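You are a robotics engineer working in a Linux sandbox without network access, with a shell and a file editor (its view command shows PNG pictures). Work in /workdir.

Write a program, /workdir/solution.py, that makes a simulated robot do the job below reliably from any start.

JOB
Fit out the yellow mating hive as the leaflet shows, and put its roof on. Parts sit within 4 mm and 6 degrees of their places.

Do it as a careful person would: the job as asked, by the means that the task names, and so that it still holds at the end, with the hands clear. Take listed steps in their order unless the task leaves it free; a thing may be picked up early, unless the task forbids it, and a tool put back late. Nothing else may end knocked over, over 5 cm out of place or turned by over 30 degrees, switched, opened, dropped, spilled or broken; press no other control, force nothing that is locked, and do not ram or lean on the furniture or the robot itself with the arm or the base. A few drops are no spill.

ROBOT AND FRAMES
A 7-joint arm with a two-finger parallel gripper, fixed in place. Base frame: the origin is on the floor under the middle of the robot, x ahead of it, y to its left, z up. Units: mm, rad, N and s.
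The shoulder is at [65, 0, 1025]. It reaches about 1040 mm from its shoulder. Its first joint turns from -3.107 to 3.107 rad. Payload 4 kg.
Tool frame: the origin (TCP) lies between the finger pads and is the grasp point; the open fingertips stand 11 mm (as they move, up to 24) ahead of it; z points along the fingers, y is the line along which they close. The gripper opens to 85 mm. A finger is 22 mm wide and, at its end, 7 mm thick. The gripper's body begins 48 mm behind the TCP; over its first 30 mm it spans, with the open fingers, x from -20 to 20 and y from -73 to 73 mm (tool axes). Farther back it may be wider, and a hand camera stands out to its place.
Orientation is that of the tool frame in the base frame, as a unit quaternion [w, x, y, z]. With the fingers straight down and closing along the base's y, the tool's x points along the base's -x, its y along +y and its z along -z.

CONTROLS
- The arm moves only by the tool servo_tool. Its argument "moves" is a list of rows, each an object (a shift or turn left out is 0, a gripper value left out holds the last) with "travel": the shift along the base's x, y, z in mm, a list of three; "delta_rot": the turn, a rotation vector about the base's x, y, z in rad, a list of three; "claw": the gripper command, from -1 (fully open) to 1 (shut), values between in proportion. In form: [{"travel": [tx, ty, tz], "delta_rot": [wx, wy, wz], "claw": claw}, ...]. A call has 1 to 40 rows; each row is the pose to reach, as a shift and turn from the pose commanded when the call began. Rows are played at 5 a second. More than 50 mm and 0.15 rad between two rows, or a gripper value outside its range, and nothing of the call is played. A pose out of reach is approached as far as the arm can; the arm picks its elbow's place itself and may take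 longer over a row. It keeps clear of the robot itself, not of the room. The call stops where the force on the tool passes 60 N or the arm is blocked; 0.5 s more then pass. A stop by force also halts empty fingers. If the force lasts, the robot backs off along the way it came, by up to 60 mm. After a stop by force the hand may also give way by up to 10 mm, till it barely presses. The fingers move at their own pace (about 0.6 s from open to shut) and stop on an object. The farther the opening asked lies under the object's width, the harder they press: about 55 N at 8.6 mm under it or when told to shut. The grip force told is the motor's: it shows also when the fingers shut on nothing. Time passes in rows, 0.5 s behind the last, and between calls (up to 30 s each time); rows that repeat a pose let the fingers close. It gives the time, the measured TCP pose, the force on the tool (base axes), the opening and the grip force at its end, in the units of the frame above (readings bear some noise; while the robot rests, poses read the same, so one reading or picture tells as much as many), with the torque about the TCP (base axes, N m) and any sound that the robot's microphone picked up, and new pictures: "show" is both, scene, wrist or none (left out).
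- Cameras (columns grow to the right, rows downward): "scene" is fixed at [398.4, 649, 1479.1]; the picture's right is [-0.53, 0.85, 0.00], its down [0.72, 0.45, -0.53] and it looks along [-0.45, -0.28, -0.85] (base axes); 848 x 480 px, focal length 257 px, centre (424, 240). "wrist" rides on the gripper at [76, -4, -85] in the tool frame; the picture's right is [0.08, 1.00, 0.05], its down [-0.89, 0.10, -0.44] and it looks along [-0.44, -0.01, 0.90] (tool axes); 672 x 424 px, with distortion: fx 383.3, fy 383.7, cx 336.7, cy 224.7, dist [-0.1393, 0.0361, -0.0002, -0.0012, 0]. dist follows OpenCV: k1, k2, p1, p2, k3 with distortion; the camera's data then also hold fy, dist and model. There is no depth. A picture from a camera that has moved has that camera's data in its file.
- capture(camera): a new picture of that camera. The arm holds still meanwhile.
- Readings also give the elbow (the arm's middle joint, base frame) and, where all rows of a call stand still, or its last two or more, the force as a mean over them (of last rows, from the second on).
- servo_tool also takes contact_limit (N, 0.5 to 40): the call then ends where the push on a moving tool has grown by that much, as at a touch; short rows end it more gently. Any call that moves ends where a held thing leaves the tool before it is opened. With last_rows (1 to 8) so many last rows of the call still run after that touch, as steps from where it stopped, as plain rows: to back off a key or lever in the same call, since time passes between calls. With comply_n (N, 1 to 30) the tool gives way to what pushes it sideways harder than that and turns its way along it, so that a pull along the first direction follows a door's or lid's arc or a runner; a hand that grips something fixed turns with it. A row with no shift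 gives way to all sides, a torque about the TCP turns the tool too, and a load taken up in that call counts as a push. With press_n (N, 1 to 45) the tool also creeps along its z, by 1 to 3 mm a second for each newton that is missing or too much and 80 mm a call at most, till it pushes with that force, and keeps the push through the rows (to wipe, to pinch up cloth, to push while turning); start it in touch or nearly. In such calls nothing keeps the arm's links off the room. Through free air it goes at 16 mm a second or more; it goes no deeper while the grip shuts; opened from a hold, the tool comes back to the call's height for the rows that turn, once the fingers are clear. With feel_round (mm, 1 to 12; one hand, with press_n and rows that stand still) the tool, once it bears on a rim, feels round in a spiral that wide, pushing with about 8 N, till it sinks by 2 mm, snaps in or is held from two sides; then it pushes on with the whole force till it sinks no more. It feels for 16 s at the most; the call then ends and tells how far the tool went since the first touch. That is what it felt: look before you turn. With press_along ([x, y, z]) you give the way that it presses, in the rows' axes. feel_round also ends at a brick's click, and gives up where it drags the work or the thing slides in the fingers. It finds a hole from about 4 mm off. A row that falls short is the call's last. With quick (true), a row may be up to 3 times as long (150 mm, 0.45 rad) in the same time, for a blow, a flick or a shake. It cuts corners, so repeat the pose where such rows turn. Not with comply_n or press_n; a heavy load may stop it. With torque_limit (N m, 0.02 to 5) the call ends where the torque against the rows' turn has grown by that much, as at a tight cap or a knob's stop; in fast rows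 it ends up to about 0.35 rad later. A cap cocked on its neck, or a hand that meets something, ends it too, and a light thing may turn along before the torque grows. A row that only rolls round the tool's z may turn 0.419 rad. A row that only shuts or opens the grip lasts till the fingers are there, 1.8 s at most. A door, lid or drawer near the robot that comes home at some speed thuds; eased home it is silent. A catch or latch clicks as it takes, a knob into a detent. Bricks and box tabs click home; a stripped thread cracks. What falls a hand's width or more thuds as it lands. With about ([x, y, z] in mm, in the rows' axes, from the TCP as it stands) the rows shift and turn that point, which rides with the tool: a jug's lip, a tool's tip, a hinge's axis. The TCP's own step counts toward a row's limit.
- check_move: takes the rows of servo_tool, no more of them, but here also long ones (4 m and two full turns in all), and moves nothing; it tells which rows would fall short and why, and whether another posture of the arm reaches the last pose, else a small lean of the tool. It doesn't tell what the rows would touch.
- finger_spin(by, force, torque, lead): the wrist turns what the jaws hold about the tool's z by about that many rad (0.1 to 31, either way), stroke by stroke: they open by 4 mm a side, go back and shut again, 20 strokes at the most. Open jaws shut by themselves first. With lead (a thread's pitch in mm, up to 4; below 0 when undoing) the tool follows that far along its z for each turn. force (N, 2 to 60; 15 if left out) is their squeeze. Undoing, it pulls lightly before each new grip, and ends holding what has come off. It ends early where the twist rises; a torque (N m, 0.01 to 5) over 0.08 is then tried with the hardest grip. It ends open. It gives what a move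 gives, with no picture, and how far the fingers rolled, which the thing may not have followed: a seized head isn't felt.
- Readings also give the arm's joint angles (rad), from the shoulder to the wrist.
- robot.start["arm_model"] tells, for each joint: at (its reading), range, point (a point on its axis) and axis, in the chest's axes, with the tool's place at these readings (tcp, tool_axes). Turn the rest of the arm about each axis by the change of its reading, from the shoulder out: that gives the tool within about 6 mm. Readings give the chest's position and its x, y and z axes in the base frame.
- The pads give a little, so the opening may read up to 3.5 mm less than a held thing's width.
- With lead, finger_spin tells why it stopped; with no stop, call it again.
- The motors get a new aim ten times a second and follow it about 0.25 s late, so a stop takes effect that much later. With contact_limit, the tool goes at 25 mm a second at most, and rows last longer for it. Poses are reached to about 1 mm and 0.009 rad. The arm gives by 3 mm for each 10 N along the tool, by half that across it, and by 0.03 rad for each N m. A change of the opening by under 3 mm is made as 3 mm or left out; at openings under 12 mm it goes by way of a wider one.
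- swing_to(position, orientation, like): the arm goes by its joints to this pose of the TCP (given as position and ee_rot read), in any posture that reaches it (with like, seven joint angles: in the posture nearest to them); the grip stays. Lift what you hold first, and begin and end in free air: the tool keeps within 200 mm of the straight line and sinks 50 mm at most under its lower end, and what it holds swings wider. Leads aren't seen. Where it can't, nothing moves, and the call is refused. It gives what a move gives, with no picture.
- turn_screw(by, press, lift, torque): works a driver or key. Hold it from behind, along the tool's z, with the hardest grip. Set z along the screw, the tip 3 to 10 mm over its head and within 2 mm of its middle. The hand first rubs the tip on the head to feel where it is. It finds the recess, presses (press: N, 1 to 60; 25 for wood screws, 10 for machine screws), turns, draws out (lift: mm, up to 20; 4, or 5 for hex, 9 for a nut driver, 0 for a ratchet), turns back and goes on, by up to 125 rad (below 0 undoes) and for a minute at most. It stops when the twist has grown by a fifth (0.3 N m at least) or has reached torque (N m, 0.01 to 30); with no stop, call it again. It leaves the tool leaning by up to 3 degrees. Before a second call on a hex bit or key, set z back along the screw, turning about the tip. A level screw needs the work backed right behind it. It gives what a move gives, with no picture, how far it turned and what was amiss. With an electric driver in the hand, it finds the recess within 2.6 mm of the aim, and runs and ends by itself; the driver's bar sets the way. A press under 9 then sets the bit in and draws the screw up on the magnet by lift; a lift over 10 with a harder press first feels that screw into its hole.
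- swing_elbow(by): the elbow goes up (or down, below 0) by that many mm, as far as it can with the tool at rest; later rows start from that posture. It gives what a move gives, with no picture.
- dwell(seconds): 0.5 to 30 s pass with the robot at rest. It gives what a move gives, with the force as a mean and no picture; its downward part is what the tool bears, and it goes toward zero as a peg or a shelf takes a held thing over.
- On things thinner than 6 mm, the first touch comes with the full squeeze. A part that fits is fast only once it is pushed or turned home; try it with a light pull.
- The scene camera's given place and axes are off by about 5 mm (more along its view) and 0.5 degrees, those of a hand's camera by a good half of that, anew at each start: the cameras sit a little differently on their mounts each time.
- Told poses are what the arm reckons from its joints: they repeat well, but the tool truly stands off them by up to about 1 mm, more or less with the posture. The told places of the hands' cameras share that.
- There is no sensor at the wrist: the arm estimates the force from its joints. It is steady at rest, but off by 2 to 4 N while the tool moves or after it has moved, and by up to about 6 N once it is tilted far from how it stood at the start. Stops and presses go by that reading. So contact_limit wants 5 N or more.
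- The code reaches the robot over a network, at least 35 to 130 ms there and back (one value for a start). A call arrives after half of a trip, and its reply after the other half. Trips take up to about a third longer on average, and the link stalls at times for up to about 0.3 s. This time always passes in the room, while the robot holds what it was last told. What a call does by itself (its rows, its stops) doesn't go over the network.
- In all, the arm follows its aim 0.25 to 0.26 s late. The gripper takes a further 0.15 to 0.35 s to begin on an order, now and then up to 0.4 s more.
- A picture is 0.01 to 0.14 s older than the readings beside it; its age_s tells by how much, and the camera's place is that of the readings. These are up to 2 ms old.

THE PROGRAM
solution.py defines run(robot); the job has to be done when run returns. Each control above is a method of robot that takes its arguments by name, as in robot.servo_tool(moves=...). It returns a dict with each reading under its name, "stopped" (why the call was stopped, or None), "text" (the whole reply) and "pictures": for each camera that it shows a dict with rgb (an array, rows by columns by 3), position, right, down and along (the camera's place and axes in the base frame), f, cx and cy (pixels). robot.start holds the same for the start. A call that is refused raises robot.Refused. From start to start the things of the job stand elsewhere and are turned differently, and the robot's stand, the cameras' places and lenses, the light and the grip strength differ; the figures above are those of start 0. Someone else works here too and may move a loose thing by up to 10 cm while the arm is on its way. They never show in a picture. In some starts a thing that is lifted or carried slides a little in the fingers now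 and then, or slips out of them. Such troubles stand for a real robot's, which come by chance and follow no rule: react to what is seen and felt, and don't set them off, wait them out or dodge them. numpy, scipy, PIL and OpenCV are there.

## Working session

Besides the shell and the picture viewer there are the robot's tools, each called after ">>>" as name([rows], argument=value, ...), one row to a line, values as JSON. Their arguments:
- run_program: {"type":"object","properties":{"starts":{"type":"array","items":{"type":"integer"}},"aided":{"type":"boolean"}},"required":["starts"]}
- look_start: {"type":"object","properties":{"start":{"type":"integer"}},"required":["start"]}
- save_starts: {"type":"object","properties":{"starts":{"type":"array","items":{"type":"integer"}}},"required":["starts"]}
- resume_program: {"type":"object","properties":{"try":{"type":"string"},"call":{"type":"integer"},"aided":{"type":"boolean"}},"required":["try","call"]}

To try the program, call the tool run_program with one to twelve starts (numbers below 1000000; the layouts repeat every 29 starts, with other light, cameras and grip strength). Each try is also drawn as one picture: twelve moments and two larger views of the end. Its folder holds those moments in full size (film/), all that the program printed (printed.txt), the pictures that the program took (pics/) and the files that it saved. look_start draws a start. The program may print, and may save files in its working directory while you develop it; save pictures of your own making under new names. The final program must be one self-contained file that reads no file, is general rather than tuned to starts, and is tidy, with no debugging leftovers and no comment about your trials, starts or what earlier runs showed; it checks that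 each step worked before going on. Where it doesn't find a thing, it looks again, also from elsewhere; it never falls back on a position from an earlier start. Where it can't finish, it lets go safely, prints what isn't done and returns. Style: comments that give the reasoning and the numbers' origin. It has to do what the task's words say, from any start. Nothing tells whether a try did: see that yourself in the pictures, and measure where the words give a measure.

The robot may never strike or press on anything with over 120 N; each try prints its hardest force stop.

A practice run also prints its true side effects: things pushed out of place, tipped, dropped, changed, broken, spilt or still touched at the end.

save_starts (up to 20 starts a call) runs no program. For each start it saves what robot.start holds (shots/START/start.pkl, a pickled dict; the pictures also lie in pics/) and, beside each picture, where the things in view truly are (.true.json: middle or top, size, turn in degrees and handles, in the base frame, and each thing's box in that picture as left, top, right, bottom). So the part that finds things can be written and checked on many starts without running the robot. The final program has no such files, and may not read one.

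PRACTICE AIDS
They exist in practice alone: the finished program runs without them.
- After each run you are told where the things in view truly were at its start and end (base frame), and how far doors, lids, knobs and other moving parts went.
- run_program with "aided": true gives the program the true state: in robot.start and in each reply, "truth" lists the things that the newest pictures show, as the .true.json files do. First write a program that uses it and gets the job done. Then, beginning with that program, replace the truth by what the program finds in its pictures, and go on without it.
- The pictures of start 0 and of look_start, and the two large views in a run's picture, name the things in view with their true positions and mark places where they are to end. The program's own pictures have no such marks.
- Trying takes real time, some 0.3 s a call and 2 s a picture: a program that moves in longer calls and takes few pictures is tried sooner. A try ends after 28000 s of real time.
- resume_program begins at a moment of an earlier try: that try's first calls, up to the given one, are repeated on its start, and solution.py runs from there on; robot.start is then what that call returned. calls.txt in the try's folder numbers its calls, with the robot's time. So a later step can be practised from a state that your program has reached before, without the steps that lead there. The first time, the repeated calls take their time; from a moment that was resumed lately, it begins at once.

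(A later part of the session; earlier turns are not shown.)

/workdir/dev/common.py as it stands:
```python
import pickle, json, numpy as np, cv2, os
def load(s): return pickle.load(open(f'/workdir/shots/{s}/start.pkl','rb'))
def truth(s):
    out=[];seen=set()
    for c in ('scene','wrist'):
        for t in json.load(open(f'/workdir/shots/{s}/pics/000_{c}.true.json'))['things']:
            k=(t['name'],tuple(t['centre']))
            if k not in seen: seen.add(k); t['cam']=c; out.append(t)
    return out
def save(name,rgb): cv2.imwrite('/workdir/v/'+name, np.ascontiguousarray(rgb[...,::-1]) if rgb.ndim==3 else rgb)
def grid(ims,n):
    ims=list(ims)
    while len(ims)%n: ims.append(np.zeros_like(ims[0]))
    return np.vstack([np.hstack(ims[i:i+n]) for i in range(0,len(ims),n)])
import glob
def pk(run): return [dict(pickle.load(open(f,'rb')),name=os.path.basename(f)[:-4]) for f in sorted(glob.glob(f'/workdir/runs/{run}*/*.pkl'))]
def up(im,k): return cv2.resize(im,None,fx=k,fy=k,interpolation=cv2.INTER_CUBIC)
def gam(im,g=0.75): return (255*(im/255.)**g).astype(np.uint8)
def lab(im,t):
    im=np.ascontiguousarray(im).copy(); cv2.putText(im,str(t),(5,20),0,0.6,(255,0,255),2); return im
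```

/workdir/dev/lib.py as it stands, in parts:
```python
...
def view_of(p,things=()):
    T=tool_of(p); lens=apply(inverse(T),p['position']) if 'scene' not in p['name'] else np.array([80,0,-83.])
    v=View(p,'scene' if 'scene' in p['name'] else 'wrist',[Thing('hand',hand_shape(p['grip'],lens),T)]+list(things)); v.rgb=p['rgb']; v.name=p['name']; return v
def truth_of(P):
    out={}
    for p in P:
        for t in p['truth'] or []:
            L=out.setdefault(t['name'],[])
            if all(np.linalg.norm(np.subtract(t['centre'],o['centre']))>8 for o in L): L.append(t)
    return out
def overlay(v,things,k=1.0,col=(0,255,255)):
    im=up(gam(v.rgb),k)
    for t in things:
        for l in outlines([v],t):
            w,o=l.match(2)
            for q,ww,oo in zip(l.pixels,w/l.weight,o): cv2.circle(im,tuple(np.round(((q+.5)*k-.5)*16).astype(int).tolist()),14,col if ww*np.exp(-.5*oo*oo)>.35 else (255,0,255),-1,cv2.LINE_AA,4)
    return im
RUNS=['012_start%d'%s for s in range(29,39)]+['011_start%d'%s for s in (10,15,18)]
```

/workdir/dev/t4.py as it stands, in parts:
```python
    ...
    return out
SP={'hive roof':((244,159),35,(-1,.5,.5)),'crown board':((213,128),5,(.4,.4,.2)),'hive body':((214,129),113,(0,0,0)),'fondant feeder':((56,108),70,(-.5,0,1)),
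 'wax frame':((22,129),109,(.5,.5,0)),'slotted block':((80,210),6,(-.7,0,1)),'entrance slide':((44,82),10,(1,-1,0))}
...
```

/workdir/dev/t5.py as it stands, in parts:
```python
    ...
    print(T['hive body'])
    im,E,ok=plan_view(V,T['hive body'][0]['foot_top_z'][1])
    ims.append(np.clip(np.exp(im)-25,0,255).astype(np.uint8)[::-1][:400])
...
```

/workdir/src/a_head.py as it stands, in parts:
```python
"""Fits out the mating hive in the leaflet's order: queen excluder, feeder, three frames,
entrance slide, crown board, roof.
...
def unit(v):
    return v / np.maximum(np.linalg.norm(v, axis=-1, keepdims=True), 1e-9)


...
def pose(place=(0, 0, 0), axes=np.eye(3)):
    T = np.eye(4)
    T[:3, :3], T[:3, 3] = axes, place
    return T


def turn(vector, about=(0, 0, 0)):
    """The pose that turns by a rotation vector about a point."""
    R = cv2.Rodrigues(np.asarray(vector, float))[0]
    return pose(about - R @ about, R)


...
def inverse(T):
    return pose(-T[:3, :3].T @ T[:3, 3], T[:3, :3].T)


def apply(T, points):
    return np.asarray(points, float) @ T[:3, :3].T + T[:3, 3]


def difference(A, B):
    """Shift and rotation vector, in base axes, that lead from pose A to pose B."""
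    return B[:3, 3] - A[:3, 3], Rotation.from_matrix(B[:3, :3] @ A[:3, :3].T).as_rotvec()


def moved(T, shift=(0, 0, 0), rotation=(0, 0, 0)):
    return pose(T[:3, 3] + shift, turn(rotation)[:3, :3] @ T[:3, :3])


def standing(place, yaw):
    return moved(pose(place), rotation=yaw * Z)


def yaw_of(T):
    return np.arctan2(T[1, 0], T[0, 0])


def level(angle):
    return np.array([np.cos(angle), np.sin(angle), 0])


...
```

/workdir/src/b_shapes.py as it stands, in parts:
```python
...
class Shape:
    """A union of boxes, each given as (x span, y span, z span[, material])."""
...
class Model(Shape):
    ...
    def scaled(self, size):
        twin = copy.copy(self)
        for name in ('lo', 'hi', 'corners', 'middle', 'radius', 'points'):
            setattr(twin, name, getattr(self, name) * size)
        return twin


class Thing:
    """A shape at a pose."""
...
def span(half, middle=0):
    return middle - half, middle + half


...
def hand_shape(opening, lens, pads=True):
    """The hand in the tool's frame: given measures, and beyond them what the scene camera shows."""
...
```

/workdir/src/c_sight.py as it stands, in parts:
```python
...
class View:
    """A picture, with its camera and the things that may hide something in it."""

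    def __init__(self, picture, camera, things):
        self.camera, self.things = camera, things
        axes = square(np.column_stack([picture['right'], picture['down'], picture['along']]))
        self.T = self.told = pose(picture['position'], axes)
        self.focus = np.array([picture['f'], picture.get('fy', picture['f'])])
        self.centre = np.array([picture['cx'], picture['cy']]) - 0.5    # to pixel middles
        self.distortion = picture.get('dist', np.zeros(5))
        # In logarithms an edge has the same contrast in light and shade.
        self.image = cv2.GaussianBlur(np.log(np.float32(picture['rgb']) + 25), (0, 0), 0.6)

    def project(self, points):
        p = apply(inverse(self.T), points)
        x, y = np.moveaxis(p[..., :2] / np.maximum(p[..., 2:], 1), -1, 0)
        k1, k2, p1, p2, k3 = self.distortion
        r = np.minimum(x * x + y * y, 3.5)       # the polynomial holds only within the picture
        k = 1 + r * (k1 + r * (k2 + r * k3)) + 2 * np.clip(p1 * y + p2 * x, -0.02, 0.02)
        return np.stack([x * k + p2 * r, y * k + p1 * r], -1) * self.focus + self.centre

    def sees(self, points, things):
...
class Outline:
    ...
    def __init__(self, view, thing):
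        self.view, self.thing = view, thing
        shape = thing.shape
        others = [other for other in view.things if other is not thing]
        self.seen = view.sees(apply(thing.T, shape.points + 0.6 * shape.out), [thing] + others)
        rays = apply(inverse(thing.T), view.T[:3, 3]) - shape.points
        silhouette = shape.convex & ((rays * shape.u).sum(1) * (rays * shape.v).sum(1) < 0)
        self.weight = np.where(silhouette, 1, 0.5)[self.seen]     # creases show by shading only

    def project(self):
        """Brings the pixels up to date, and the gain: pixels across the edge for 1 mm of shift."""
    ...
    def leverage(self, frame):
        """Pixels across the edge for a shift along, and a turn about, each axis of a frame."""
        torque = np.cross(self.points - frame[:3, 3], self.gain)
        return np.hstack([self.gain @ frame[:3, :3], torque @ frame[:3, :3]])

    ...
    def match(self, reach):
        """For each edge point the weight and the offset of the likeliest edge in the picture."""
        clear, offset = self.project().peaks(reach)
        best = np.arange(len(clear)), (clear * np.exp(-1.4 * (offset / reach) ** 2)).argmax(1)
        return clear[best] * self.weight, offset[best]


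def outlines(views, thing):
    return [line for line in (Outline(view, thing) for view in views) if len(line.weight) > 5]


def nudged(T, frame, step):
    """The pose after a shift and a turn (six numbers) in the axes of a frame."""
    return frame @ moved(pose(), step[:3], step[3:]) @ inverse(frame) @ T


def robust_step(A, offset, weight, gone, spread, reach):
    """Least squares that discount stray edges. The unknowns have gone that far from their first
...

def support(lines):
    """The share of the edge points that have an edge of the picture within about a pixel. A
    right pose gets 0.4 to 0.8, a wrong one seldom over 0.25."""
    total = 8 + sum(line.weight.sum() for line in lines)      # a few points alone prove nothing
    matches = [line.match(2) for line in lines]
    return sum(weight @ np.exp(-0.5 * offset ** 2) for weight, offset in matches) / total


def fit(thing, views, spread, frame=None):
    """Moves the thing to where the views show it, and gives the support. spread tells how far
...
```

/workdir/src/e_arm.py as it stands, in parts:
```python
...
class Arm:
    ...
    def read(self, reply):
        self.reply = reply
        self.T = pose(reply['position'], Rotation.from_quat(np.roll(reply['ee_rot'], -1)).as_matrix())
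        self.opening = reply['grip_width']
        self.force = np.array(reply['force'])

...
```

```bash
cd /workdir && cat > src/d_scene.py <<'E'


# --------------------------------------------------------------------------- finding things

CELL, PLAN = 3.0, 1020      # a plan view's cell, and its half width: a little over the arm's reach
SURE = 0.33                 # the least support at which a fit is believed


def on_table(shift, yaw):
    """The spread of a thing that stands on a level surface."""
    return shift, shift, 1, 0.003, 0.003, yaw


def enlarged(image, factor):
    return cv2.resize(np.float32(image), None, fx=factor, fy=factor)


def from_above(view, height, fineness=1):
    """A view's picture cast on a level plane, and a weight that favours steep sight."""
    ticks = np.arange(-PLAN, PLAN, 8 * CELL) + 3.5 * CELL
    points = np.dstack(np.meshgrid(ticks, ticks, height))
    seen = view.sees(points.reshape(-1, 3), view.hand).reshape(points.shape[:2])
    weight = enlarged(seen, 8) ** 4 * enlarged(unit(points - view.T[:3, 3])[..., 2] ** 6, 8)
    return view.colours(enlarged(view.project(points), 8 * fineness)), weight


def table_height(views):
    """The height at which neighbouring views agree best on the texture."""
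    def agreement(height):
        layers = [from_above(view, height) for view in views]
        signs = [np.sign(cv2.GaussianBlur(c[..., 1], (0, 0), 1.2) - cv2.GaussianBlur(c[..., 1], (0, 0), 4))
                 * (weight > 0.01) for c, weight in layers]
        products = np.multiply(signs[1:], signs[:-1])
        return products.sum() / (abs(products).sum() + 1)

    rough = max(np.arange(600, 900, 15), key=agreement)       # any bench that one stands at
    return float(max(rough + np.arange(-9, 10, 3), key=agreement))


def rectangles(views, size, height, tint, solid):
    """Places and yaws of level rectangles of a size at a height, the likeliest first. They are
    rated by the edges along their four sides, and by standing out in the tint (weights of red,
    green and blue). A solid one also has the tint rising inward across each side."""
    tinted = edges = total = 0
    for view in views:
        colours, weight = from_above(view, height, 2)
        gx, gy = cv2.Sobel(colours, -1, 1, 0) / 8, cv2.Sobel(colours, -1, 0, 1) / 8
        xx, yy, xy = (cv2.transform(g, np.ones((1, 3))) for g in (gx * gx, gy * gy, gx * gy))
        # With doubled angles, edges add up whichever of their sides is the brighter.
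        doubled = np.dstack([xx - yy, 2 * xy]) / (xx + yy + 0.12 ** 2)[..., None]
        edges += enlarged(doubled, 0.5) * weight[..., None]
        tinted += enlarged(colours, 0.5) @ np.float32(tint) * weight
        total += weight
    tinted = (tinted + 1e-4 * tinted.sum() / total.sum()) / (total + 1e-4)
    layers = cv2.GaussianBlur(np.float32(np.dstack([edges / (total[..., None] + 0.003), tinted])), (0, 0), 1.3)
    a, b = (int(round(side / 2 / CELL)) for side in size)
    best, yaws = np.zeros((2, *total.shape), np.float32)
    for yaw in np.radians(np.arange(0, 180, 5, np.float32)):
        spin = cv2.getRotationMatrix2D((PLAN / CELL, PLAN / CELL), float(np.degrees(yaw)), 1)
        cos, sin, shade = cv2.split(cv2.warpAffine(layers, spin, best.shape))
        across = cos * np.cos(2 * yaw) + sin * np.sin(2 * yaw)
        score = 0
        for axis, half, side in ((1, a, (1, 2 * b + 1)), (0, b, (2 * a + 1, 1))):
            edge = cv2.blur(across if axis else -across, side)
            rise = cv2.blur(cv2.Sobel(shade, -1, axis, 1 - axis), side) * (0.5 if solid else 0)
            score += sum(np.roll(np.sqrt(np.maximum(edge + s * rise, 0)), s * half, axis) for s in SIDES)
        contrast = cv2.blur(shade, (2 * a + 1, 2 * b + 1)) - cv2.blur(shade, (2 * a + 25, 2 * b + 25))
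        score = cv2.warpAffine(score ** 2 * np.sqrt(0.003 + np.maximum(contrast, 0)), spin, best.shape,
                               flags=cv2.WARP_INVERSE_MAP | cv2.INTER_LINEAR)
        yaws[score > best], best = yaw, np.maximum(best, score)
    while best.max() > 0:
        cell = cv2.minMaxLoc(best)[3]
        yield np.array(cell) * CELL - PLAN, yaws[cell[::-1]]
        cv2.circle(best, cell, 6 + min(a, b) // 2, 0, -1)


def laid(kind, rotation):
    """The pose of a model that is turned so and rests at height 0, its middle over the origin."""
    corners = apply(turn(rotation), MODELS[kind].corners)
    return moved(turn(rotation), -(corners.min(0) + corners.max(0) * (1, 1, 0)) / (2, 2, 1))


# How a thing may rest: its pose under the middle of the rectangle that it shows from above, that
# rectangle's size and height, the thing's tint, and whether the rectangle is solid.
GREY, WOOD, RED, GREEN = (-0.6, 0, 1), (0.5, 0.5, 0), (1, -1, 0), (-1, 1.5, -0.5)
RESTS = {
    'roof': [(pose(), (244, 159), 35, (-1, 0.5, 0.5), True)],
    'crown board': [(pose(), (213, 128), 5, WOOD, True)],
    'hive': [(pose(), (214, 129), 113, (0, 0, 0), False)],     # some benches are as yellow
    'frame': [(pose((0, 0, 21)), (22, 129), 109, WOOD, True)],
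    'stand': [],
    'feeder': [(pose(), (56, 108), 70, GREY, False)],
    'excluder': [(pose((0, 0, SLOT_FLOOR)), (14, 112), 85, GREEN, True)],
    'block': [(pose(), (80, 210), 6, GREY, True)],
    'slide': [(laid('slide', 1.32 * X), (44, 82), 10, RED, True),      # on its knob
              (laid('slide', -np.pi / 2 * X), (44, 82), 10, RED, True)],
}
ONE_WAY_ROUND = ('hive', 'block', 'slide')
STANDING = ('hive', 'roof', 'crown board', 'feeder', 'stand', 'block')


class Scene:
    """What is known of the bench and the things on it."""

    def __init__(self):
        self.things = []
        self.table = None
        self.size = 0.96
        self.mount_error = pose()      # from the hand camera's told pose to its true one

    def all(self, kind):
        return [thing for thing in self.things if thing.kind == kind]

    def make(self, kind, T):
        return Thing(kind, MODELS[kind].scaled(self.size), T)

    def within(self, thing, place, yaw=0):
        """A pose given in the measures of a thing's model."""
        return thing.T @ standing(self.size * np.array(place), yaw)

    def guesses(self, kind, views):
        """Poses at which a thing may be: by what holds it or what it holds, and by its looks."""
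        if kind == 'stand':
            yield from (self.within(frame, (0, 0, -21)) for frame in self.all('frame'))
        if kind == 'block':
            for plate in self.all('excluder'):
                for s in SIDES:
                    place = self.within(plate, (0, s * 42.5, 0))[:2, 3]
                    yield standing((*place, self.table), yaw_of(plate.T) + (s > 0) * np.pi)
        for rest, size, height, tint, solid in RESTS[kind]:
            found = rectangles(views, self.size * np.array(size), self.table + self.size * height, tint, solid)
            for place, yaw in itertools.islice(found, 6):
                for flip in (0, np.pi)[:1 + (kind in ONE_WAY_ROUND)]:
                    yield standing((*place, self.table), yaw + flip) @ pose(self.size * rest[:3, 3], rest[:3, :3])

    def find(self, kind, views, count=1, sure=SURE, rise=1):
        """Adds the best supported things of a kind. rise is the doubt about the bench's height."""
        rated = []
        for T in self.guesses(kind, views):
            thing = self.make(kind, T)
            if any(thing.gap(other) < -14 for other in self.things):
                continue
            wide = kind in ('excluder', 'block')
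            rating = fit(thing, views, (25, 25, rise, 0.003, 0.003, 0.3) if wide else (14, 14, rise, 0.003, 0.003, 0.15))
            if kind in ('excluder', 'slide'):
                rating = fit(thing, views, (4, 4, 4, 0.08, 0.08, 0.04))
            rated.append((rating, thing))
        self.rated = sorted(rated, key=lambda pair: -pair[0])
        for rating, thing in self.rated:
            if rating > sure and len(self.all(kind)) < count and all(thing.gap(o) > 0 for o in self.all(kind)):
                self.things.append(thing)

    def find_leaflet(self, views):
        """The leaflet matters as an obstacle: a white board up to 460 by 350 mm that leans back
        at 54 degrees from its lower edge. It is taken as a flight of steps."""
        for place, yaw in itertools.islice(rectangles(views, (440, 60), self.table, (0, 0, 3), True), 1):
            yaw += np.pi * (level(yaw + np.pi / 2)[:2] @ place < 0)
            steps = Shape([(span(245), (0.72 * z - 35, 190), (z, z + 29)) for z in range(0, 290, 29)])
            self.things.append(Thing('leaflet', steps, standing((*place, self.table), yaw)))

    def calibrate(self, views, reaches):
        """Adjusts together the camera's mount, the bench's height, the kit's size and the places
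        of the things that stand on the bench. Each view may be off a little by itself, too."""
        things = list({thing: 0 for view in views for thing in view.things if thing.kind in STANDING})
        first = 8 + 6 * len(views)
        spread = np.array([3] * 3 + [0.006] * 3 + [15, 0.04] + ([0.3] * 3 + [0.0007] * 3) * len(views)
                          + [10, 10, 0.1] * len(things))
        for reach in reaches:
            gone = np.zeros(len(spread))
            gone[:6] = np.hstack(difference(pose(), self.mount_error))
            blocks, matches = [], []
            for v, view in enumerate(views):
                own = slice(8 + 6 * v, 14 + 6 * v)
                gone[own] = np.hstack(difference(pose(), inverse(view.told @ self.mount_error) @ view.T))
                for t, thing in enumerate(things):
                    for line in outlines([view], thing) if thing in view.things else ():
                        matches.append(line.match(reach))
                        A = np.zeros((len(line.weight), len(spread)))
                        A[:, :6] = A[:, own] = -line.leverage(view.T)
                        A[:, 6] = line.gain[:, 2]
                        A[:, 7] = (line.gain * (line.points - thing.T[:3, 3])).sum(1) / self.size
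                        A[:, first + 3 * t:first + 3 * t + 3] = line.leverage(thing.T)[:, (0, 1, 5)]
                        blocks.append(A)
            weight, offset = np.hstack(matches)
            step = robust_step(np.vstack(blocks), offset, weight, gone, spread, reach)
            self.mount_error = nudged(self.mount_error, self.mount_error, step[:6])
            self.table, self.size = self.table + step[6], self.size + step[7]
            for view, own in zip(views, step[8:first].reshape(-1, 6)):
                view.T = nudged(view.T, view.T, step[:6] + own)
            for thing, (x, y, yaw) in zip(things, step[first:].reshape(-1, 3)):
                thing.T = thing.T @ standing((x, y, 0), yaw)
            for thing in {*things, *self.things}:
                thing.T = moved(thing.T, step[6] * Z)
                if thing.kind in MODELS:
                    thing.shape = MODELS[thing.kind].scaled(self.size)
E
python - <<'E'
s=open('/workdir/src/c_sight.py').read()
s=s.replace('''    """A picture, with its camera and the things that may hide something in it."""

    def __init__(self, picture, camera, things):
        self.camera, self.things = camera, things
''','''    """A picture of the hand's camera, with the hand and the things that may hide something."""

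    def __init__(self, picture, hand, things):
        self.hand, self.things = hand, things
''').replace("for other in view.things if other is not thing]","for other in view.hand + view.things if other is not thing]")
open('/workdir/src/c_sight.py','w').write(s)
s=open('/workdir/dev/lib.py').read()
s=s.replace("v=View(p,'scene' if 'scene' in p['name'] else 'wrist',[Thing('hand',hand_shape(p['grip'],lens),T)]+list(things))","v=View(p,[Thing('hand',hand_shape(p['grip'],lens),T)],things)")
s+='''
NAMES={'hive':'hive body','roof':'hive roof','crown board':'crown board','frame':'wax frame','stand':'frame stand','feeder':'fondant feeder','excluder':'queen excluder','block':'slotted block','slide':'entrance slide','leaflet':'mating hive leaflet'}
def err(t,T):
    L=T.get(NAMES[t.kind])
    if not L: return '?'
    m=t.middle; o=min(L,key=lambda o:np.linalg.norm(o['centre']-m)); per=360 if t.kind in ('hive','block','leaflet') else 180
    return '%.0f,%.0f,%.0f/%.0f'%(*(m-o['centre']),(np.degrees(yaw_of(t.T))-o['yaw']+per/2)%per-per/2)
'''
open('/workdir/dev/lib.py','w').write(s)
E
cd dev && cat > t6.py <<'E'
from lib import *
import time,sys
cv2.setNumThreads(1)
for r in RUNS[int(sys.argv[1])::2]:
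    P=pk(r); S=Scene(); V=[view_of(p,S.things) for p in P if 'survey' in p['name']]; T=truth_of(P[:6]); t0=time.time()
    S.table=z0=table_height(V); row=[]
    for k in ('roof','crown board'):
        S.find(k,V,sure=.1,rise=12); row.append('%s %s'%(k[:4],[round(float(a),2) for a,_ in S.rated[:2]]))
    S.calibrate(V,(8,6,4,3))
    for k in ('hive','frame','stand','feeder','excluder','block','slide'):
        n=3 if k=='frame' else 1
        S.find(k,V,n,sure=.2); row.append('%s %s'%(k[:4],[round(float(a),2) for a,_ in S.rated[n-1:n+2]]))
        if k=='hive': S.calibrate(V,(4,3,2))
    S.calibrate(V,(3,2)); S.find_leaflet(V)
    print(r[-2:],*row,round(time.time()-t0),'s\n    z',z0,round(S.table,1),T['hive body'][0]['foot_top_z'][0],'L',round(S.size*224,1),T['hive body'][0]['size'][0],*[t.kind[:3]+' '+err(t,T) for t in S.things if t.kind not in('frame','crown board','roof')],flush=True)
    pickle.dump((S,V),open(f'/tmp/sc_{r}.pkl','wb'))
E
export OMP_NUM_THREADS=1; python t6.py 0 > o1 2>&1 & python t6.py 1 >o2 2>&1; wait; cat o1 o2
```

```text
29 roof [0.57, 0.36] crow [0.63, 0.25] hive [0.71, 0.6, 0.33] fram [0.16, 0.15, 0.14] stan [0.21] feed [0.61, 0.29, 0.24] excl [0.63, 0.61, 0.45] bloc [0.63, 0.63, 0.38] slid [0.76, 0.57, 0.52] 16 s
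    z 744.0 744.3 744.0 L 217.4 217.0 hiv 2,-2,3/0 sta 396,340,1/40 fee 1,-3,2/-1 exc 1,1,0/2 blo ? sli 0,0,2/-1 lea ?
31 roof [0.59, 0.42] crow [0.59, 0.26] hive [0.73, 0.58, 0.33] fram [0.17, 0.17, 0.17] stan [0.19] feed [0.74, 0.33, 0.33] excl [0.68, 0.64, 0.64] bloc [0.77, 0.77, 0.36] slid [0.84, 0.83, 0.64] 16 s
    z 750.0 747.0 741.0 L 219.2 218.0 hiv -0,2,3/1 fee 0,2,5/0 exc -3,2,5/1 blo ? sli -1,-1,7/0 lea ?
33 roof [0.73, 0.45] crow [0.39, 0.32] hive [0.77, 0.62, 0.32] fram [0.17, 0.17, 0.15] stan [0.22] feed [0.75, 0.42, 0.26] excl [0.66, 0.65, 0.65] bloc [0.66, 0.39, 0.23] slid [0.76, 0.43, 0.42] 16 s
    z 738.0 740.0 739.0 L 211.2 211.0 hiv 1,-3,-2/-0 sta 614,27,1/76 fee -2,-1,1/-1 exc 3,-5,-1/2 blo ? sli 1,-5,-1/1 lea ?
35 roof [0.61, 0.41] crow [0.24, 0.21] hive [0.76, 0.58, 0.35] fram [0.13, 0.11, 0.11] stan [] feed [0.72, 0.42, 0.25] excl [0.8, 0.62, 0.61] bloc [0.77, 0.77, 0.54] slid [0.81, 0.64, 0.6] 15 s
    z 750.0 745.4 748.0 L 218.1 217.0 hiv 3,1,-2/-0 fee 1,-3,-1/-0 exc 185,-197,-2/76 blo ? sli 2,3,-1/-1 lea ?
37 roof [0.46, 0.38] crow [0.57, 0.3] hive [0.42, 0.31, 0.26] fram [0.18, 0.17, 0.12] stan [] feed [0.42, 0.27, 0.26] excl [0.53, 0.46, 0.38] bloc [0.45, 0.44, 0.2] slid [0.6, 0.53, 0.53] 15 s
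    z 747.0 750.2 746.0 L 211.2 210.0 hiv -3,-2,5/-0 fee -7,3,4/2 exc 1,-5,3/3 blo ? sli 0,-11,4/1 lea ?
10 roof [0.7, 0.44] crow [0.24, 0.22] hive [0.79, 0.65, 0.38] fram [0.13, 0.13, 0.11] stan [0.14] feed [0.69, 0.25] excl [0.64, 0.61, 0.52] bloc [0.76, 0.76, 0.49] slid [0.8, 0.55, 0.53] 16 s
    z 735.0 734.7 736.0 L 215.6 216.0 hiv -2,-1,-0/0 fee -2,1,-1/0 exc -2,-4,1/0 blo ? sli -1,-4,0/-0 lea ?
18 roof [0.65, 0.4] crow [0.21, 0.21] hive [0.73, 0.54, 0.34] fram [0.22, 0.2, 0.18] stan [0.25, 0.2, 0.15] feed [0.69, 0.38, 0.3] excl [0.59, 0.59, 0.43] bloc [0.73, 0.73, 0.48] slid [0.64, 0.54, 0.52] 16 s
    z 744.0 748.8 742.0 L 209.8 210.0 hiv -1,-4,5/0 sta 201,514,7/34 fee -3,-2,7/1 exc 2,-4,7/-1 blo ? sli 2,-7,6/-0 lea ?
30 roof [0.48, 0.33] crow [0.23, 0.23] hive [0.57, 0.42, 0.3] fram [0.15, 0.12, 0.11] stan [0.15] feed [0.68, 0.39, 0.31] excl [0.68, 0.59, 0.59] bloc [0.4, 0.38, 0.28] slid [0.7, 0.6, 0.54] 17 s
    z 756.0 751.3 738.0 L 225.5 223.0 hiv 3,0,11/0 fee -0,-3,13/-0 exc 60,-243,13/32 blo ? sli 4,-0,13/0 lea ?
32 roof [0.62, 0.38] crow [0.26, 0.23] hive [0.78, 0.63, 0.44] fram [0.26, 0.24, 0.19] stan [0.24, 0.19] feed [0.8, 0.44, 0.35] excl [0.87, 0.62, 0.62] bloc [0.66, 0.43, 0.33] slid [0.69, 0.52, 0.5] 17 s
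    z 726.0 729.6 732.0 L 218.8 218.0 hiv 1,-2,-3/0 sta 294,435,-2/61 fee -1,-1,-3/-1 exc 217,-286,-2/-89 blo 1,-1,-3/0 sli 1,-3,-3/-0 lea ?
34 roof [0.53, 0.43] crow [0.25, 0.23] hive [0.81, 0.68, 0.44] fram [0.29, 0.17, 0.08] stan [0.16, 0.08] feed [0.78, 0.38, 0.36] excl [0.72, 0.72, 0.66] bloc [0.8, 0.8, 0.49] slid [0.79, 0.59, 0.56] 16 s
    z 738.0 739.7 738.0 L 220.0 221.0 hiv -0,-2,2/0 fee -2,-1,2/-0 exc 1,1,2/-1 blo ? sli 1,-1,3/1 lea ?
36 roof [0.73, 0.5] crow [0.23, 0.23] hive [0.8, 0.62, 0.38] fram [0.13, 0.12, 0.12] stan [0.17] feed [0.75, 0.46, 0.24] excl [0.71, 0.61, 0.56] bloc [0.77, 0.77, 0.45] slid [0.88, 0.57, 0.52] 15 s
    z 738.0 740.2 739.0 L 214.1 214.0 hiv -1,-1,-2/-0 fee -3,-0,0/-0 exc 1,-3,-1/1 blo ? sli 1,-3,0/0 lea ?
38 roof [0.68, 0.46] crow [0.27, 0.27] hive [0.63, 0.57, 0.45] fram [0.23, 0.2, 0.18] stan [0.26, 0.21] feed [0.61, 0.4, 0.3] excl [0.57, 0.54, 0.53] bloc [0.7, 0.7, 0.49] slid [0.7, 0.6, 0.6] 16 s
    z 756.0 754.5 749.0 L 212.9 210.0 hiv 0,-3,6/-1 sta 87,508,6/-14 fee -3,-4,6/-1 exc 6,-12,4/5 blo ? sli 4,-10,4/-2 lea ?
15 roof [0.59, 0.34] crow [0.24, 0.24] hive [0.78, 0.62, 0.36] fram [0.21, 0.19, 0.18] stan [0.21, 0.15] feed [0.7, 0.3, 0.27] excl [0.84, 0.68, 0.67] bloc [0.74, 0.5, 0.21] slid [0.69, 0.63, 0.57] 15 s
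    z 723.0 728.3 731.0 L 209.7 209.0 hiv -0,3,-6/0 sta 148,535,-3/66 fee -1,3,-3/-0 exc 335,-185,-2/82 blo ? sli -2,2,-6/2 lea ?
```

```bash
cd /workdir && python - <<'E'
s=open('/workdir/src/d_scene.py').read()
s=s.replace("tinted = (tinted + 1e-4 * tinted.sum() / total.sum()) / (total + 1e-4)","tinted = (tinted - total * tinted.sum() / total.sum()) / (total + 1e-4)")
open('/workdir/src/d_scene.py','w').write(s)
E
cd dev && cat > t7.py <<'E'
from lib import *
for r in RUNS:
    S,V=pickle.load(open(f'/tmp/sc_{r}.pkl','rb')); row=[]
    for k,tint in (('roof',(-1,.5,.5)),('excluder',(-1,1,0)),('excluder',(0,1,-1)),('slide',(1,-1,0)),('feeder',(-1,0,1)),('block',(-1,0,1))):
        for t in S.all(k):
            vals=[];out=[]
            for l in outlines(V,t):
                p=t.shape.points[l.seen]; m=t.shape.middle
                vals+=list(l.view.colours(l.view.project(apply(t.T,m+.9*(p-m)))[None])[0]@tint)
                out+=list(l.view.colours(l.view.project(apply(t.T,m+1.5*(p-m)))[None])[0]@tint)
            row.append('%s %s out %.2f'%(k[:4],np.percentile(vals,[25,50]),np.median(out)))
    print(r[-2:],*row)
E
python t7.py
```

```text
29 roof [0.34 0.36] out -0.62 excl [0.5  0.61] out -0.49 excl [0.38 0.42] out 0.26 slid [0.89 0.93] out 0.47 feed [-0.16 -0.13] out -0.70 bloc [-0.43 -0.36] out -0.76
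30 roof [0.42 0.45] out -0.45 excl [-0.32 -0.29] out -0.42 excl [0.51 0.61] out 0.20 slid [0.79 0.92] out 0.35 feed [-0.13 -0.08] out -0.47 bloc [-0.06 -0.05] out -0.29
31 roof [0.44 0.47] out -0.63 excl [0.69 0.78] out -0.28 excl [0.5  0.52] out 0.76 slid [0.84 1.06] out 0.26 feed [-0.19 -0.11] out -0.90 bloc [-0.33 -0.28] out -0.94
32 roof [0.36 0.38] out -0.68 excl [-0.3  -0.29] out -0.38 excl [0.28 0.34] out 0.61 slid [0.23 0.81] out 0.51 feed [-0.18 -0.1 ] out -0.81 bloc [-0.51 -0.37] out -0.70
33 roof [0.39 0.42] out -0.53 excl [0.32 0.47] out -0.43 excl [0.44 0.62] out 0.19 slid [0.9  0.98] out 0.47 feed [-0.3  -0.17] out -0.56 bloc [-0.57 -0.37] out -0.61
34 roof [0.39 0.42] out -0.55 excl [0.51 0.66] out -0.32 excl [0.52 0.57] out 0.46 slid [1.04 1.11] out 0.35 feed [-0.13 -0.06] out -0.63 bloc [-0.35 -0.3 ] out -0.58
35 roof [0.42 0.44] out -0.54 excl [-0.18 -0.17] out -0.23 excl [0.64 1.04] out 1.04 slid [0.85 0.89] out 0.21 feed [-0.16 -0.05] out -0.78 bloc [-0.25 -0.21] out -0.88
36 roof [0.35 0.37] out -0.50 excl [0.38 0.56] out -0.24 excl [0.47 0.65] out 0.45 slid [0.58 0.65] out 0.24 feed [-0.32 -0.19] out -0.71 bloc [-0.45 -0.32] out -0.57
37 roof [0.38 0.4 ] out -0.67 excl [0.33 0.61] out -0.43 excl [0.49 0.55] out 0.43 slid [0.83 0.91] out 0.43 feed [-0.28 -0.14] out -0.86 bloc [-0.43 -0.34] out -0.74
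38 roof [0.43 0.47] out -0.92 excl [-0.24  0.38] out -0.65 excl [0.26 0.57] out 0.50 slid [1.1  1.17] out 0.74 feed [-0.31 -0.23] out -0.95 bloc [-0.51 -0.41] out -1.02
10 roof [0.36 0.39] out -0.71 excl [0.23 0.31] out -0.25 excl [0.48 0.54] out 0.49 slid [0.95 0.97] out 0.42 feed [-0.32 -0.23] out -0.80 bloc [-0.54 -0.46] out -0.98
15 roof [0.35 0.37] out -0.79 excl [-0.37 -0.35] out -0.42 excl [1.1  1.14] out 0.93 slid [0.89 0.98] out 0.41 feed [-0.32 -0.17] out -1.10 bloc [-0.46 -0.38] out -0.91
18 roof [0.34 0.36] out -0.76 excl [0.42 0.51] out -0.25 excl [0.44 0.47] out 0.88 slid [0.88 0.93] out 0.27 feed [-0.33 -0.19] out -1.09 bloc [-0.43 -0.39] out -1.27
```

```bash
cd /workdir/dev && cat > t8.py <<'E'
from lib import *
def pc(p):
    im=cv2.GaussianBlur(np.log(np.float32(p['rgb']) + 25), (0, 0), 0.6); im=cv2.blur(im,(1,4))
    return np.percentile(np.linalg.norm(im[:,1:]-im[:,:-1],axis=2),[50,80,97,99.5])*100
for r in RUNS:
    P=pk(r); print(r[-2:],pc(P[2]),pc(P[4]),pc(P[6]),pc(P[-1]),P[2]['rgb'].mean().round())
A=np.array([pc(load(s)['pictures']['wrist']) for s in range(40)]); print(np.percentile(A,[0,10,50,90,100],axis=0))
E
python t8.py
```

```text
29 [ 1.73  4.41 24.09 49.26] [ 2.12  5.46 23.99 51.47] [ 1.63  3.66 17.25 45.47] [ 2.21  6.07 25.43 51.44] 96.0
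30 [ 1.39  3.87 24.72 52.92] [ 1.6   4.58 24.05 48.07] [ 1.6   4.58 24.14 48.22] [ 1.5   4.39 27.15 62.21] 98.0
31 [ 1.44  3.81 29.73 79.73] [ 1.76  5.55 30.66 62.3 ] [ 1.23  3.11 20.45 57.04] [ 1.57  4.73 31.03 80.12] 99.0
32 [ 1.37  4.1  30.41 62.54] [ 1.71  5.19 26.37 52.88] [ 1.12  3.22 24.13 50.4 ] [ 1.34  4.45 27.78 64.15] 94.0
33 [ 1.56  4.41 25.2  55.65] [ 1.3   4.05 17.82 53.34] [ 1.36  3.53 26.52 55.18] [ 1.49  4.65 27.91 68.76] 80.0
34 [ 1.82  4.38 23.27 62.97] [ 1.98  4.94 24.12 55.13] [ 1.96  4.59 22.88 56.02] [ 2.29  5.62 27.89 66.91] 119.0
35 [ 1.72  4.3  26.13 55.07] [ 2.05  5.9  25.79 53.2 ] [ 2.05  4.52 21.91 48.43] [ 2.42  6.59 26.57 53.  ] 112.0
36 [ 1.39  3.86 29.23 70.85] [ 1.34  4.95 22.15 61.06] [ 0.99  2.82 24.08 58.04] [ 1.53  4.74 27.75 70.  ] 93.0
37 [ 1.35  3.25 22.52 48.45] [ 1.33  4.32 17.2  38.96] [ 1.02  2.41 17.43 40.09] [ 1.84  4.66 20.87 45.42] 58.0
38 [ 1.91  4.94 30.92 68.38] [ 2.28  5.55 22.12 54.96] [ 2.16  4.92 23.09 51.95] [ 2.29  6.44 29.11 68.27] 118.0
10 [ 1.72  4.08 24.88 63.56] [ 1.49  4.81 18.26 53.53] [ 1.55  4.6  17.36 51.88] [ 2.    5.18 32.37 74.63] 109.0
15 [ 1.94  4.44 27.02 67.54] [ 1.67  5.03 19.28 51.51] [ 1.78  4.88 20.18 49.67] [ 2.24  5.51 31.91 71.27] 91.0
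18 [ 2.08  4.91 26.98 54.87] [ 1.81  4.92 19.81 45.74] [ 1.82  4.74 18.41 44.59] [ 2.37  5.52 25.   55.65] 91.0
[[ 1.04  2.83 15.6  38.46]
 [ 1.19  3.4  17.93 45.87]
 [ 1.58  4.53 24.23 52.06]
 [ 2.07  5.28 28.28 61.64]
 [ 2.54  6.   29.58 66.8 ]]
```

```bash
cd /workdir && python - <<'E'
s=open('/workdir/src/c_sight.py').read()
s=s.replace('''def support(lines):
''','''# Two colour ratios (as logarithms) that each strongly coloured part shows and a bench doesn't.
HUES = {'roof': (((-1, 1, 0), (-1, 0, 1)), 0.1), 'excluder': (((-1, 1, 0), (0, 1, -1)), 0.1),
        'slide': (((1, -1, 0), (1, 0, -1)), 0.45)}


def right_colour(lines):
    """Whether a thing has its colour just inside its edges, and more of it than just outside."""
    thing = lines[0].thing
    if thing.kind not in HUES:
        return True
    ratios, least = HUES[thing.kind]
    shape = thing.shape
    inset = np.minimum(4, (shape.hi[0] - shape.lo[0]) / 2)

    def hue(points):
        colours = np.vstack([line.view.colours([line.view.project(apply(thing.T, points[line.seen]))])[0]
                             for line in lines])
        return np.median((colours @ np.transpose(ratios)).min(1))

    inner = np.clip(shape.points, shape.lo[0] + inset, shape.hi[0] - inset)
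    return hue(inner) > max(least, hue(shape.points + 8 * shape.out) + 0.1)


def support(lines):
''').replace('''    total = 8 +''','''    if not lines or not right_colour(lines):
        return 0
    total = 8 +''')
s=s.replace("return hue(inner) > max(least, hue(shape.points + 8 * shape.out) + 0.1)","return hue(inner, 50) > max(least, hue(shape.points + 8 * shape.out, 25) + 0.15)").replace("def hue(points):","def hue(points, percentile):").replace("return np.median((colours @ np.transpose(ratios)).min(1))","return np.percentile((colours @ np.transpose(ratios)).min(1), percentile)")
open('/workdir/src/c_sight.py','w').write(s)
E
cd dev; export OMP_NUM_THREADS=1; python t6.py 0 > o1 2>&1 & python t6.py 1 >o2 2>&1; wait; cat o1 o2
python - <<'E'
from lib import *
ims=[]
for r in ('012_start37','012_start38'):
    S,V=pickle.load(open(f'/tmp/sc_{r}.pkl','rb')); ims+=[overlay(v,[t for t in S.things if t.kind!='leaflet']) for v in V[1:4]]
save('a.png',grid(ims,3))
E
```

```text
29 roof [0.57, 0.36] crow [0.63, 0.47] hive [0.71, 0.6, 0.33] fram [0.52, 0.4, 0.38] stan [0.7, 0.43, 0.42] feed [0.61, 0.24, 0.21] excl [0.63, 0.61, 0.0] bloc [0.7, 0.7, 0.38] slid [0.76, 0.57, 0.52] 17 s
    z 744.0 744.4 744.0 L 217.7 217.0 hiv 2,-1,3/0 sta 1,1,2/0 fee 2,-3,2/-1 exc 1,1,1/2 blo ? sli 0,0,3/-1 lea ?
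31 roof [0.59, 0.42] crow [0.59, 0.42] hive [0.73, 0.58, 0.33] fram [0.66, 0.48, 0.44] stan [0.83, 0.44] feed [0.74, 0.33, 0.33] excl [0.68, 0.64, 0.64] bloc [0.77, 0.77, 0.36] slid [0.84, 0.83, 0.64] 18 s
    z 750.0 747.1 741.0 L 219.0 218.0 hiv -1,2,3/1 sta -2,2,5/0 fee -0,2,5/0 exc -3,2,5/1 blo ? sli -1,-1,7/0 lea ?
33 roof [0.73, 0.45] crow [0.76, 0.43] hive [0.68, 0.55, 0.33] fram [0.68, 0.49, 0.38] stan [0.82, 0.45, 0.44] feed [0.76, 0.42, 0.25] excl [0.67, 0.66, 0.66] bloc [0.77, 0.42] slid [0.77, 0.48, 0.42] 19 s
    z 738.0 738.3 739.0 L 211.6 211.0 hiv 2,-2,-3/-0 sta 3,-1,-2/-0 fee -0,-1,-1/-1 exc 4,-3,-2/2 blo ? sli 2,-2,-2/0 lea ?
35 roof [0.61, 0.41] crow [0.69, 0.5] hive [0.77, 0.59, 0.36] fram [0.6, 0.45, 0.43] stan [0.8, 0.51, 0.43] feed [0.7, 0.24, 0.24] excl [0.62, 0.58, 0.55] bloc [0.79, 0.79, 0.79] slid [0.81, 0.65, 0.55] 18 s
    z 750.0 744.8 748.0 L 218.3 217.0 hiv 3,1,-2/-0 sta 1,1,-2/-0 fee 1,-3,-1/-0 exc 2,2,-4/2 blo ? sli 1,2,-2/-1 lea ?
37 roof [0.46, 0.3] crow [0.57, 0.4] hive [0.42, 0.31, 0.26] fram [0.33, 0.27, 0.24] stan [0.44, 0.31, 0.29] feed [0.42, 0.27, 0.26] excl [0.54, 0.48, 0.47] bloc [0.48, 0.47, 0.21] slid [0.56, 0.54, 0.52] 18 s
    z 747.0 751.7 746.0 L 210.4 210.0 hiv -4,-4,6/-0 sta -0,-3,6/-0 fee -9,3,6/2 exc 1,-5,5/2 blo ? sli -0,-10,5/1 lea ?
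10 roof [0.7, 0.44] crow [0.78, 0.4] hive [0.79, 0.64, 0.38] fram [0.58, 0.48, 0.39] stan [0.77, 0.47, 0.34] feed [0.71, 0.29] excl [0.64, 0.0, 0.0] bloc [0.76, 0.76, 0.49] slid [0.8, 0.54, 0.47] 19 s
    z 735.0 734.7 736.0 L 215.8 216.0 hiv -2,-1,-0/0 sta -1,-2,-0/-0 fee -2,1,-1/0 exc -1,-3,1/0 blo ? sli -0,-2,-0/-0 lea ?
18 roof [0.65, 0.4] crow [0.69, 0.42] hive [0.71, 0.53, 0.29] fram [0.57, 0.38, 0.3] stan [0.7, 0.37, 0.36] feed [0.68, 0.38, 0.3] excl [0.6, 0.6, 0.59] bloc [0.73, 0.72, 0.47] slid [0.65, 0.64, 0.55] 18 s
    z 744.0 747.7 742.0 L 210.4 210.0 hiv 0,-3,3/0 sta 0,-3,5/-1 fee -2,-1,6/1 exc 2,-2,7/-1 blo ? sli 2,-4,4/-1 lea ?
30 roof [0.48, 0.33] crow [0.44, 0.35] hive [0.55, 0.42, 0.3] fram [0.59, 0.46, 0.29] stan [0.75, 0.42] feed [0.67, 0.39, 0.31] excl [0.62, 0.62, 0.57] bloc [0.71, 0.4, 0.39] slid [0.8, 0.65, 0.54] 18 s
    z 756.0 749.2 738.0 L 223.9 223.0 hiv 1,0,9/0 sta 1,0,10/0 fee 0,-1,11/-1 exc 2,-2,10/-1 blo ? sli 1,-1,12/0 lea ?
32 roof [0.62, 0.37] crow [0.65, 0.45] hive [0.79, 0.63, 0.44] fram [0.64, 0.45, 0.27] stan [0.79, 0.45, 0.36] feed [0.8, 0.43, 0.35] excl [0.69, 0.67, 0.0] bloc [0.78, 0.78, 0.46] slid [0.71, 0.53, 0.51] 17 s
    z 726.0 728.7 732.0 L 218.8 218.0 hiv 1,-2,-4/0 sta 0,-1,-3/0 fee -1,-1,-3/-1 exc 1,-1,-4/-0 blo 1,-1,-3/0 sli 1,-2,-4/0 lea ?
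34 roof [0.53, 0.43] crow [0.5, 0.47] hive [0.81, 0.68, 0.44] fram [0.66, 0.37, 0.31] stan [0.81, 0.49, 0.43] feed [0.78, 0.39, 0.36] excl [0.72, 0.71, 0.64] bloc [0.81, 0.81, 0.51] slid [0.84, 0.63, 0.6] 17 s
    z 738.0 739.2 738.0 L 220.1 221.0 hiv 0,-2,1/0 sta 1,-1,2/-0 fee -2,-2,2/-0 exc 0,1,2/-1 blo ? sli 1,-1,3/1 lea ?
36 roof [0.73, 0.5] crow [0.77, 0.44] hive [0.81, 0.62, 0.33] fram [0.65, 0.4, 0.36] stan [0.81, 0.42, 0.4] feed [0.76, 0.47, 0.27] excl [0.71, 0.71, 0.6] bloc [0.83, 0.82, 0.49] slid [0.87, 0.56, 0.55] 18 s
    z 738.0 741.5 739.0 L 213.8 214.0 hiv -1,-2,-1/-0 sta 0,-2,0/-0 fee -4,0,1/-0 exc 1,-2,1/1 blo ? sli 1,-2,2/0 lea ?
38 roof [0.68, 0.46] crow [0.76, 0.45] hive [0.54, 0.48, 0.41] fram [0.49, 0.47, 0.38] stan [0.62, 0.39, 0.38] feed [0.57, 0.34, 0.27] excl [0.62, 0.62, 0.0] bloc [0.6, 0.6, 0.35] slid [0.61, 0.58, 0.58] 18 s
    z 756.0 767.1 749.0 L 205.5 210.0 hiv -8,-12,17/-2 sta -2,-12,15/-0 fee -18,-1,17/-1 exc 2,-12,22/-0 blo ? sli -2,-28,17/5 lea ?
15 roof [0.59, 0.34] crow [0.71, 0.48] hive [0.78, 0.62, 0.36] fram [0.64, 0.46, 0.43] stan [0.78, 0.39, 0.34] feed [0.72, 0.3, 0.27] excl [0.65, 0.64, 0.0] bloc [0.77, 0.77, 0.44] slid [0.74, 0.66, 0.58] 18 s
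    z 723.0 727.7 731.0 L 209.9 209.0 hiv -0,3,-7/0 sta -2,2,-5/-0 fee -0,2,-4/-0 exc -2,2,-6/1 blo ? sli -1,2,-6/2 lea ?
```

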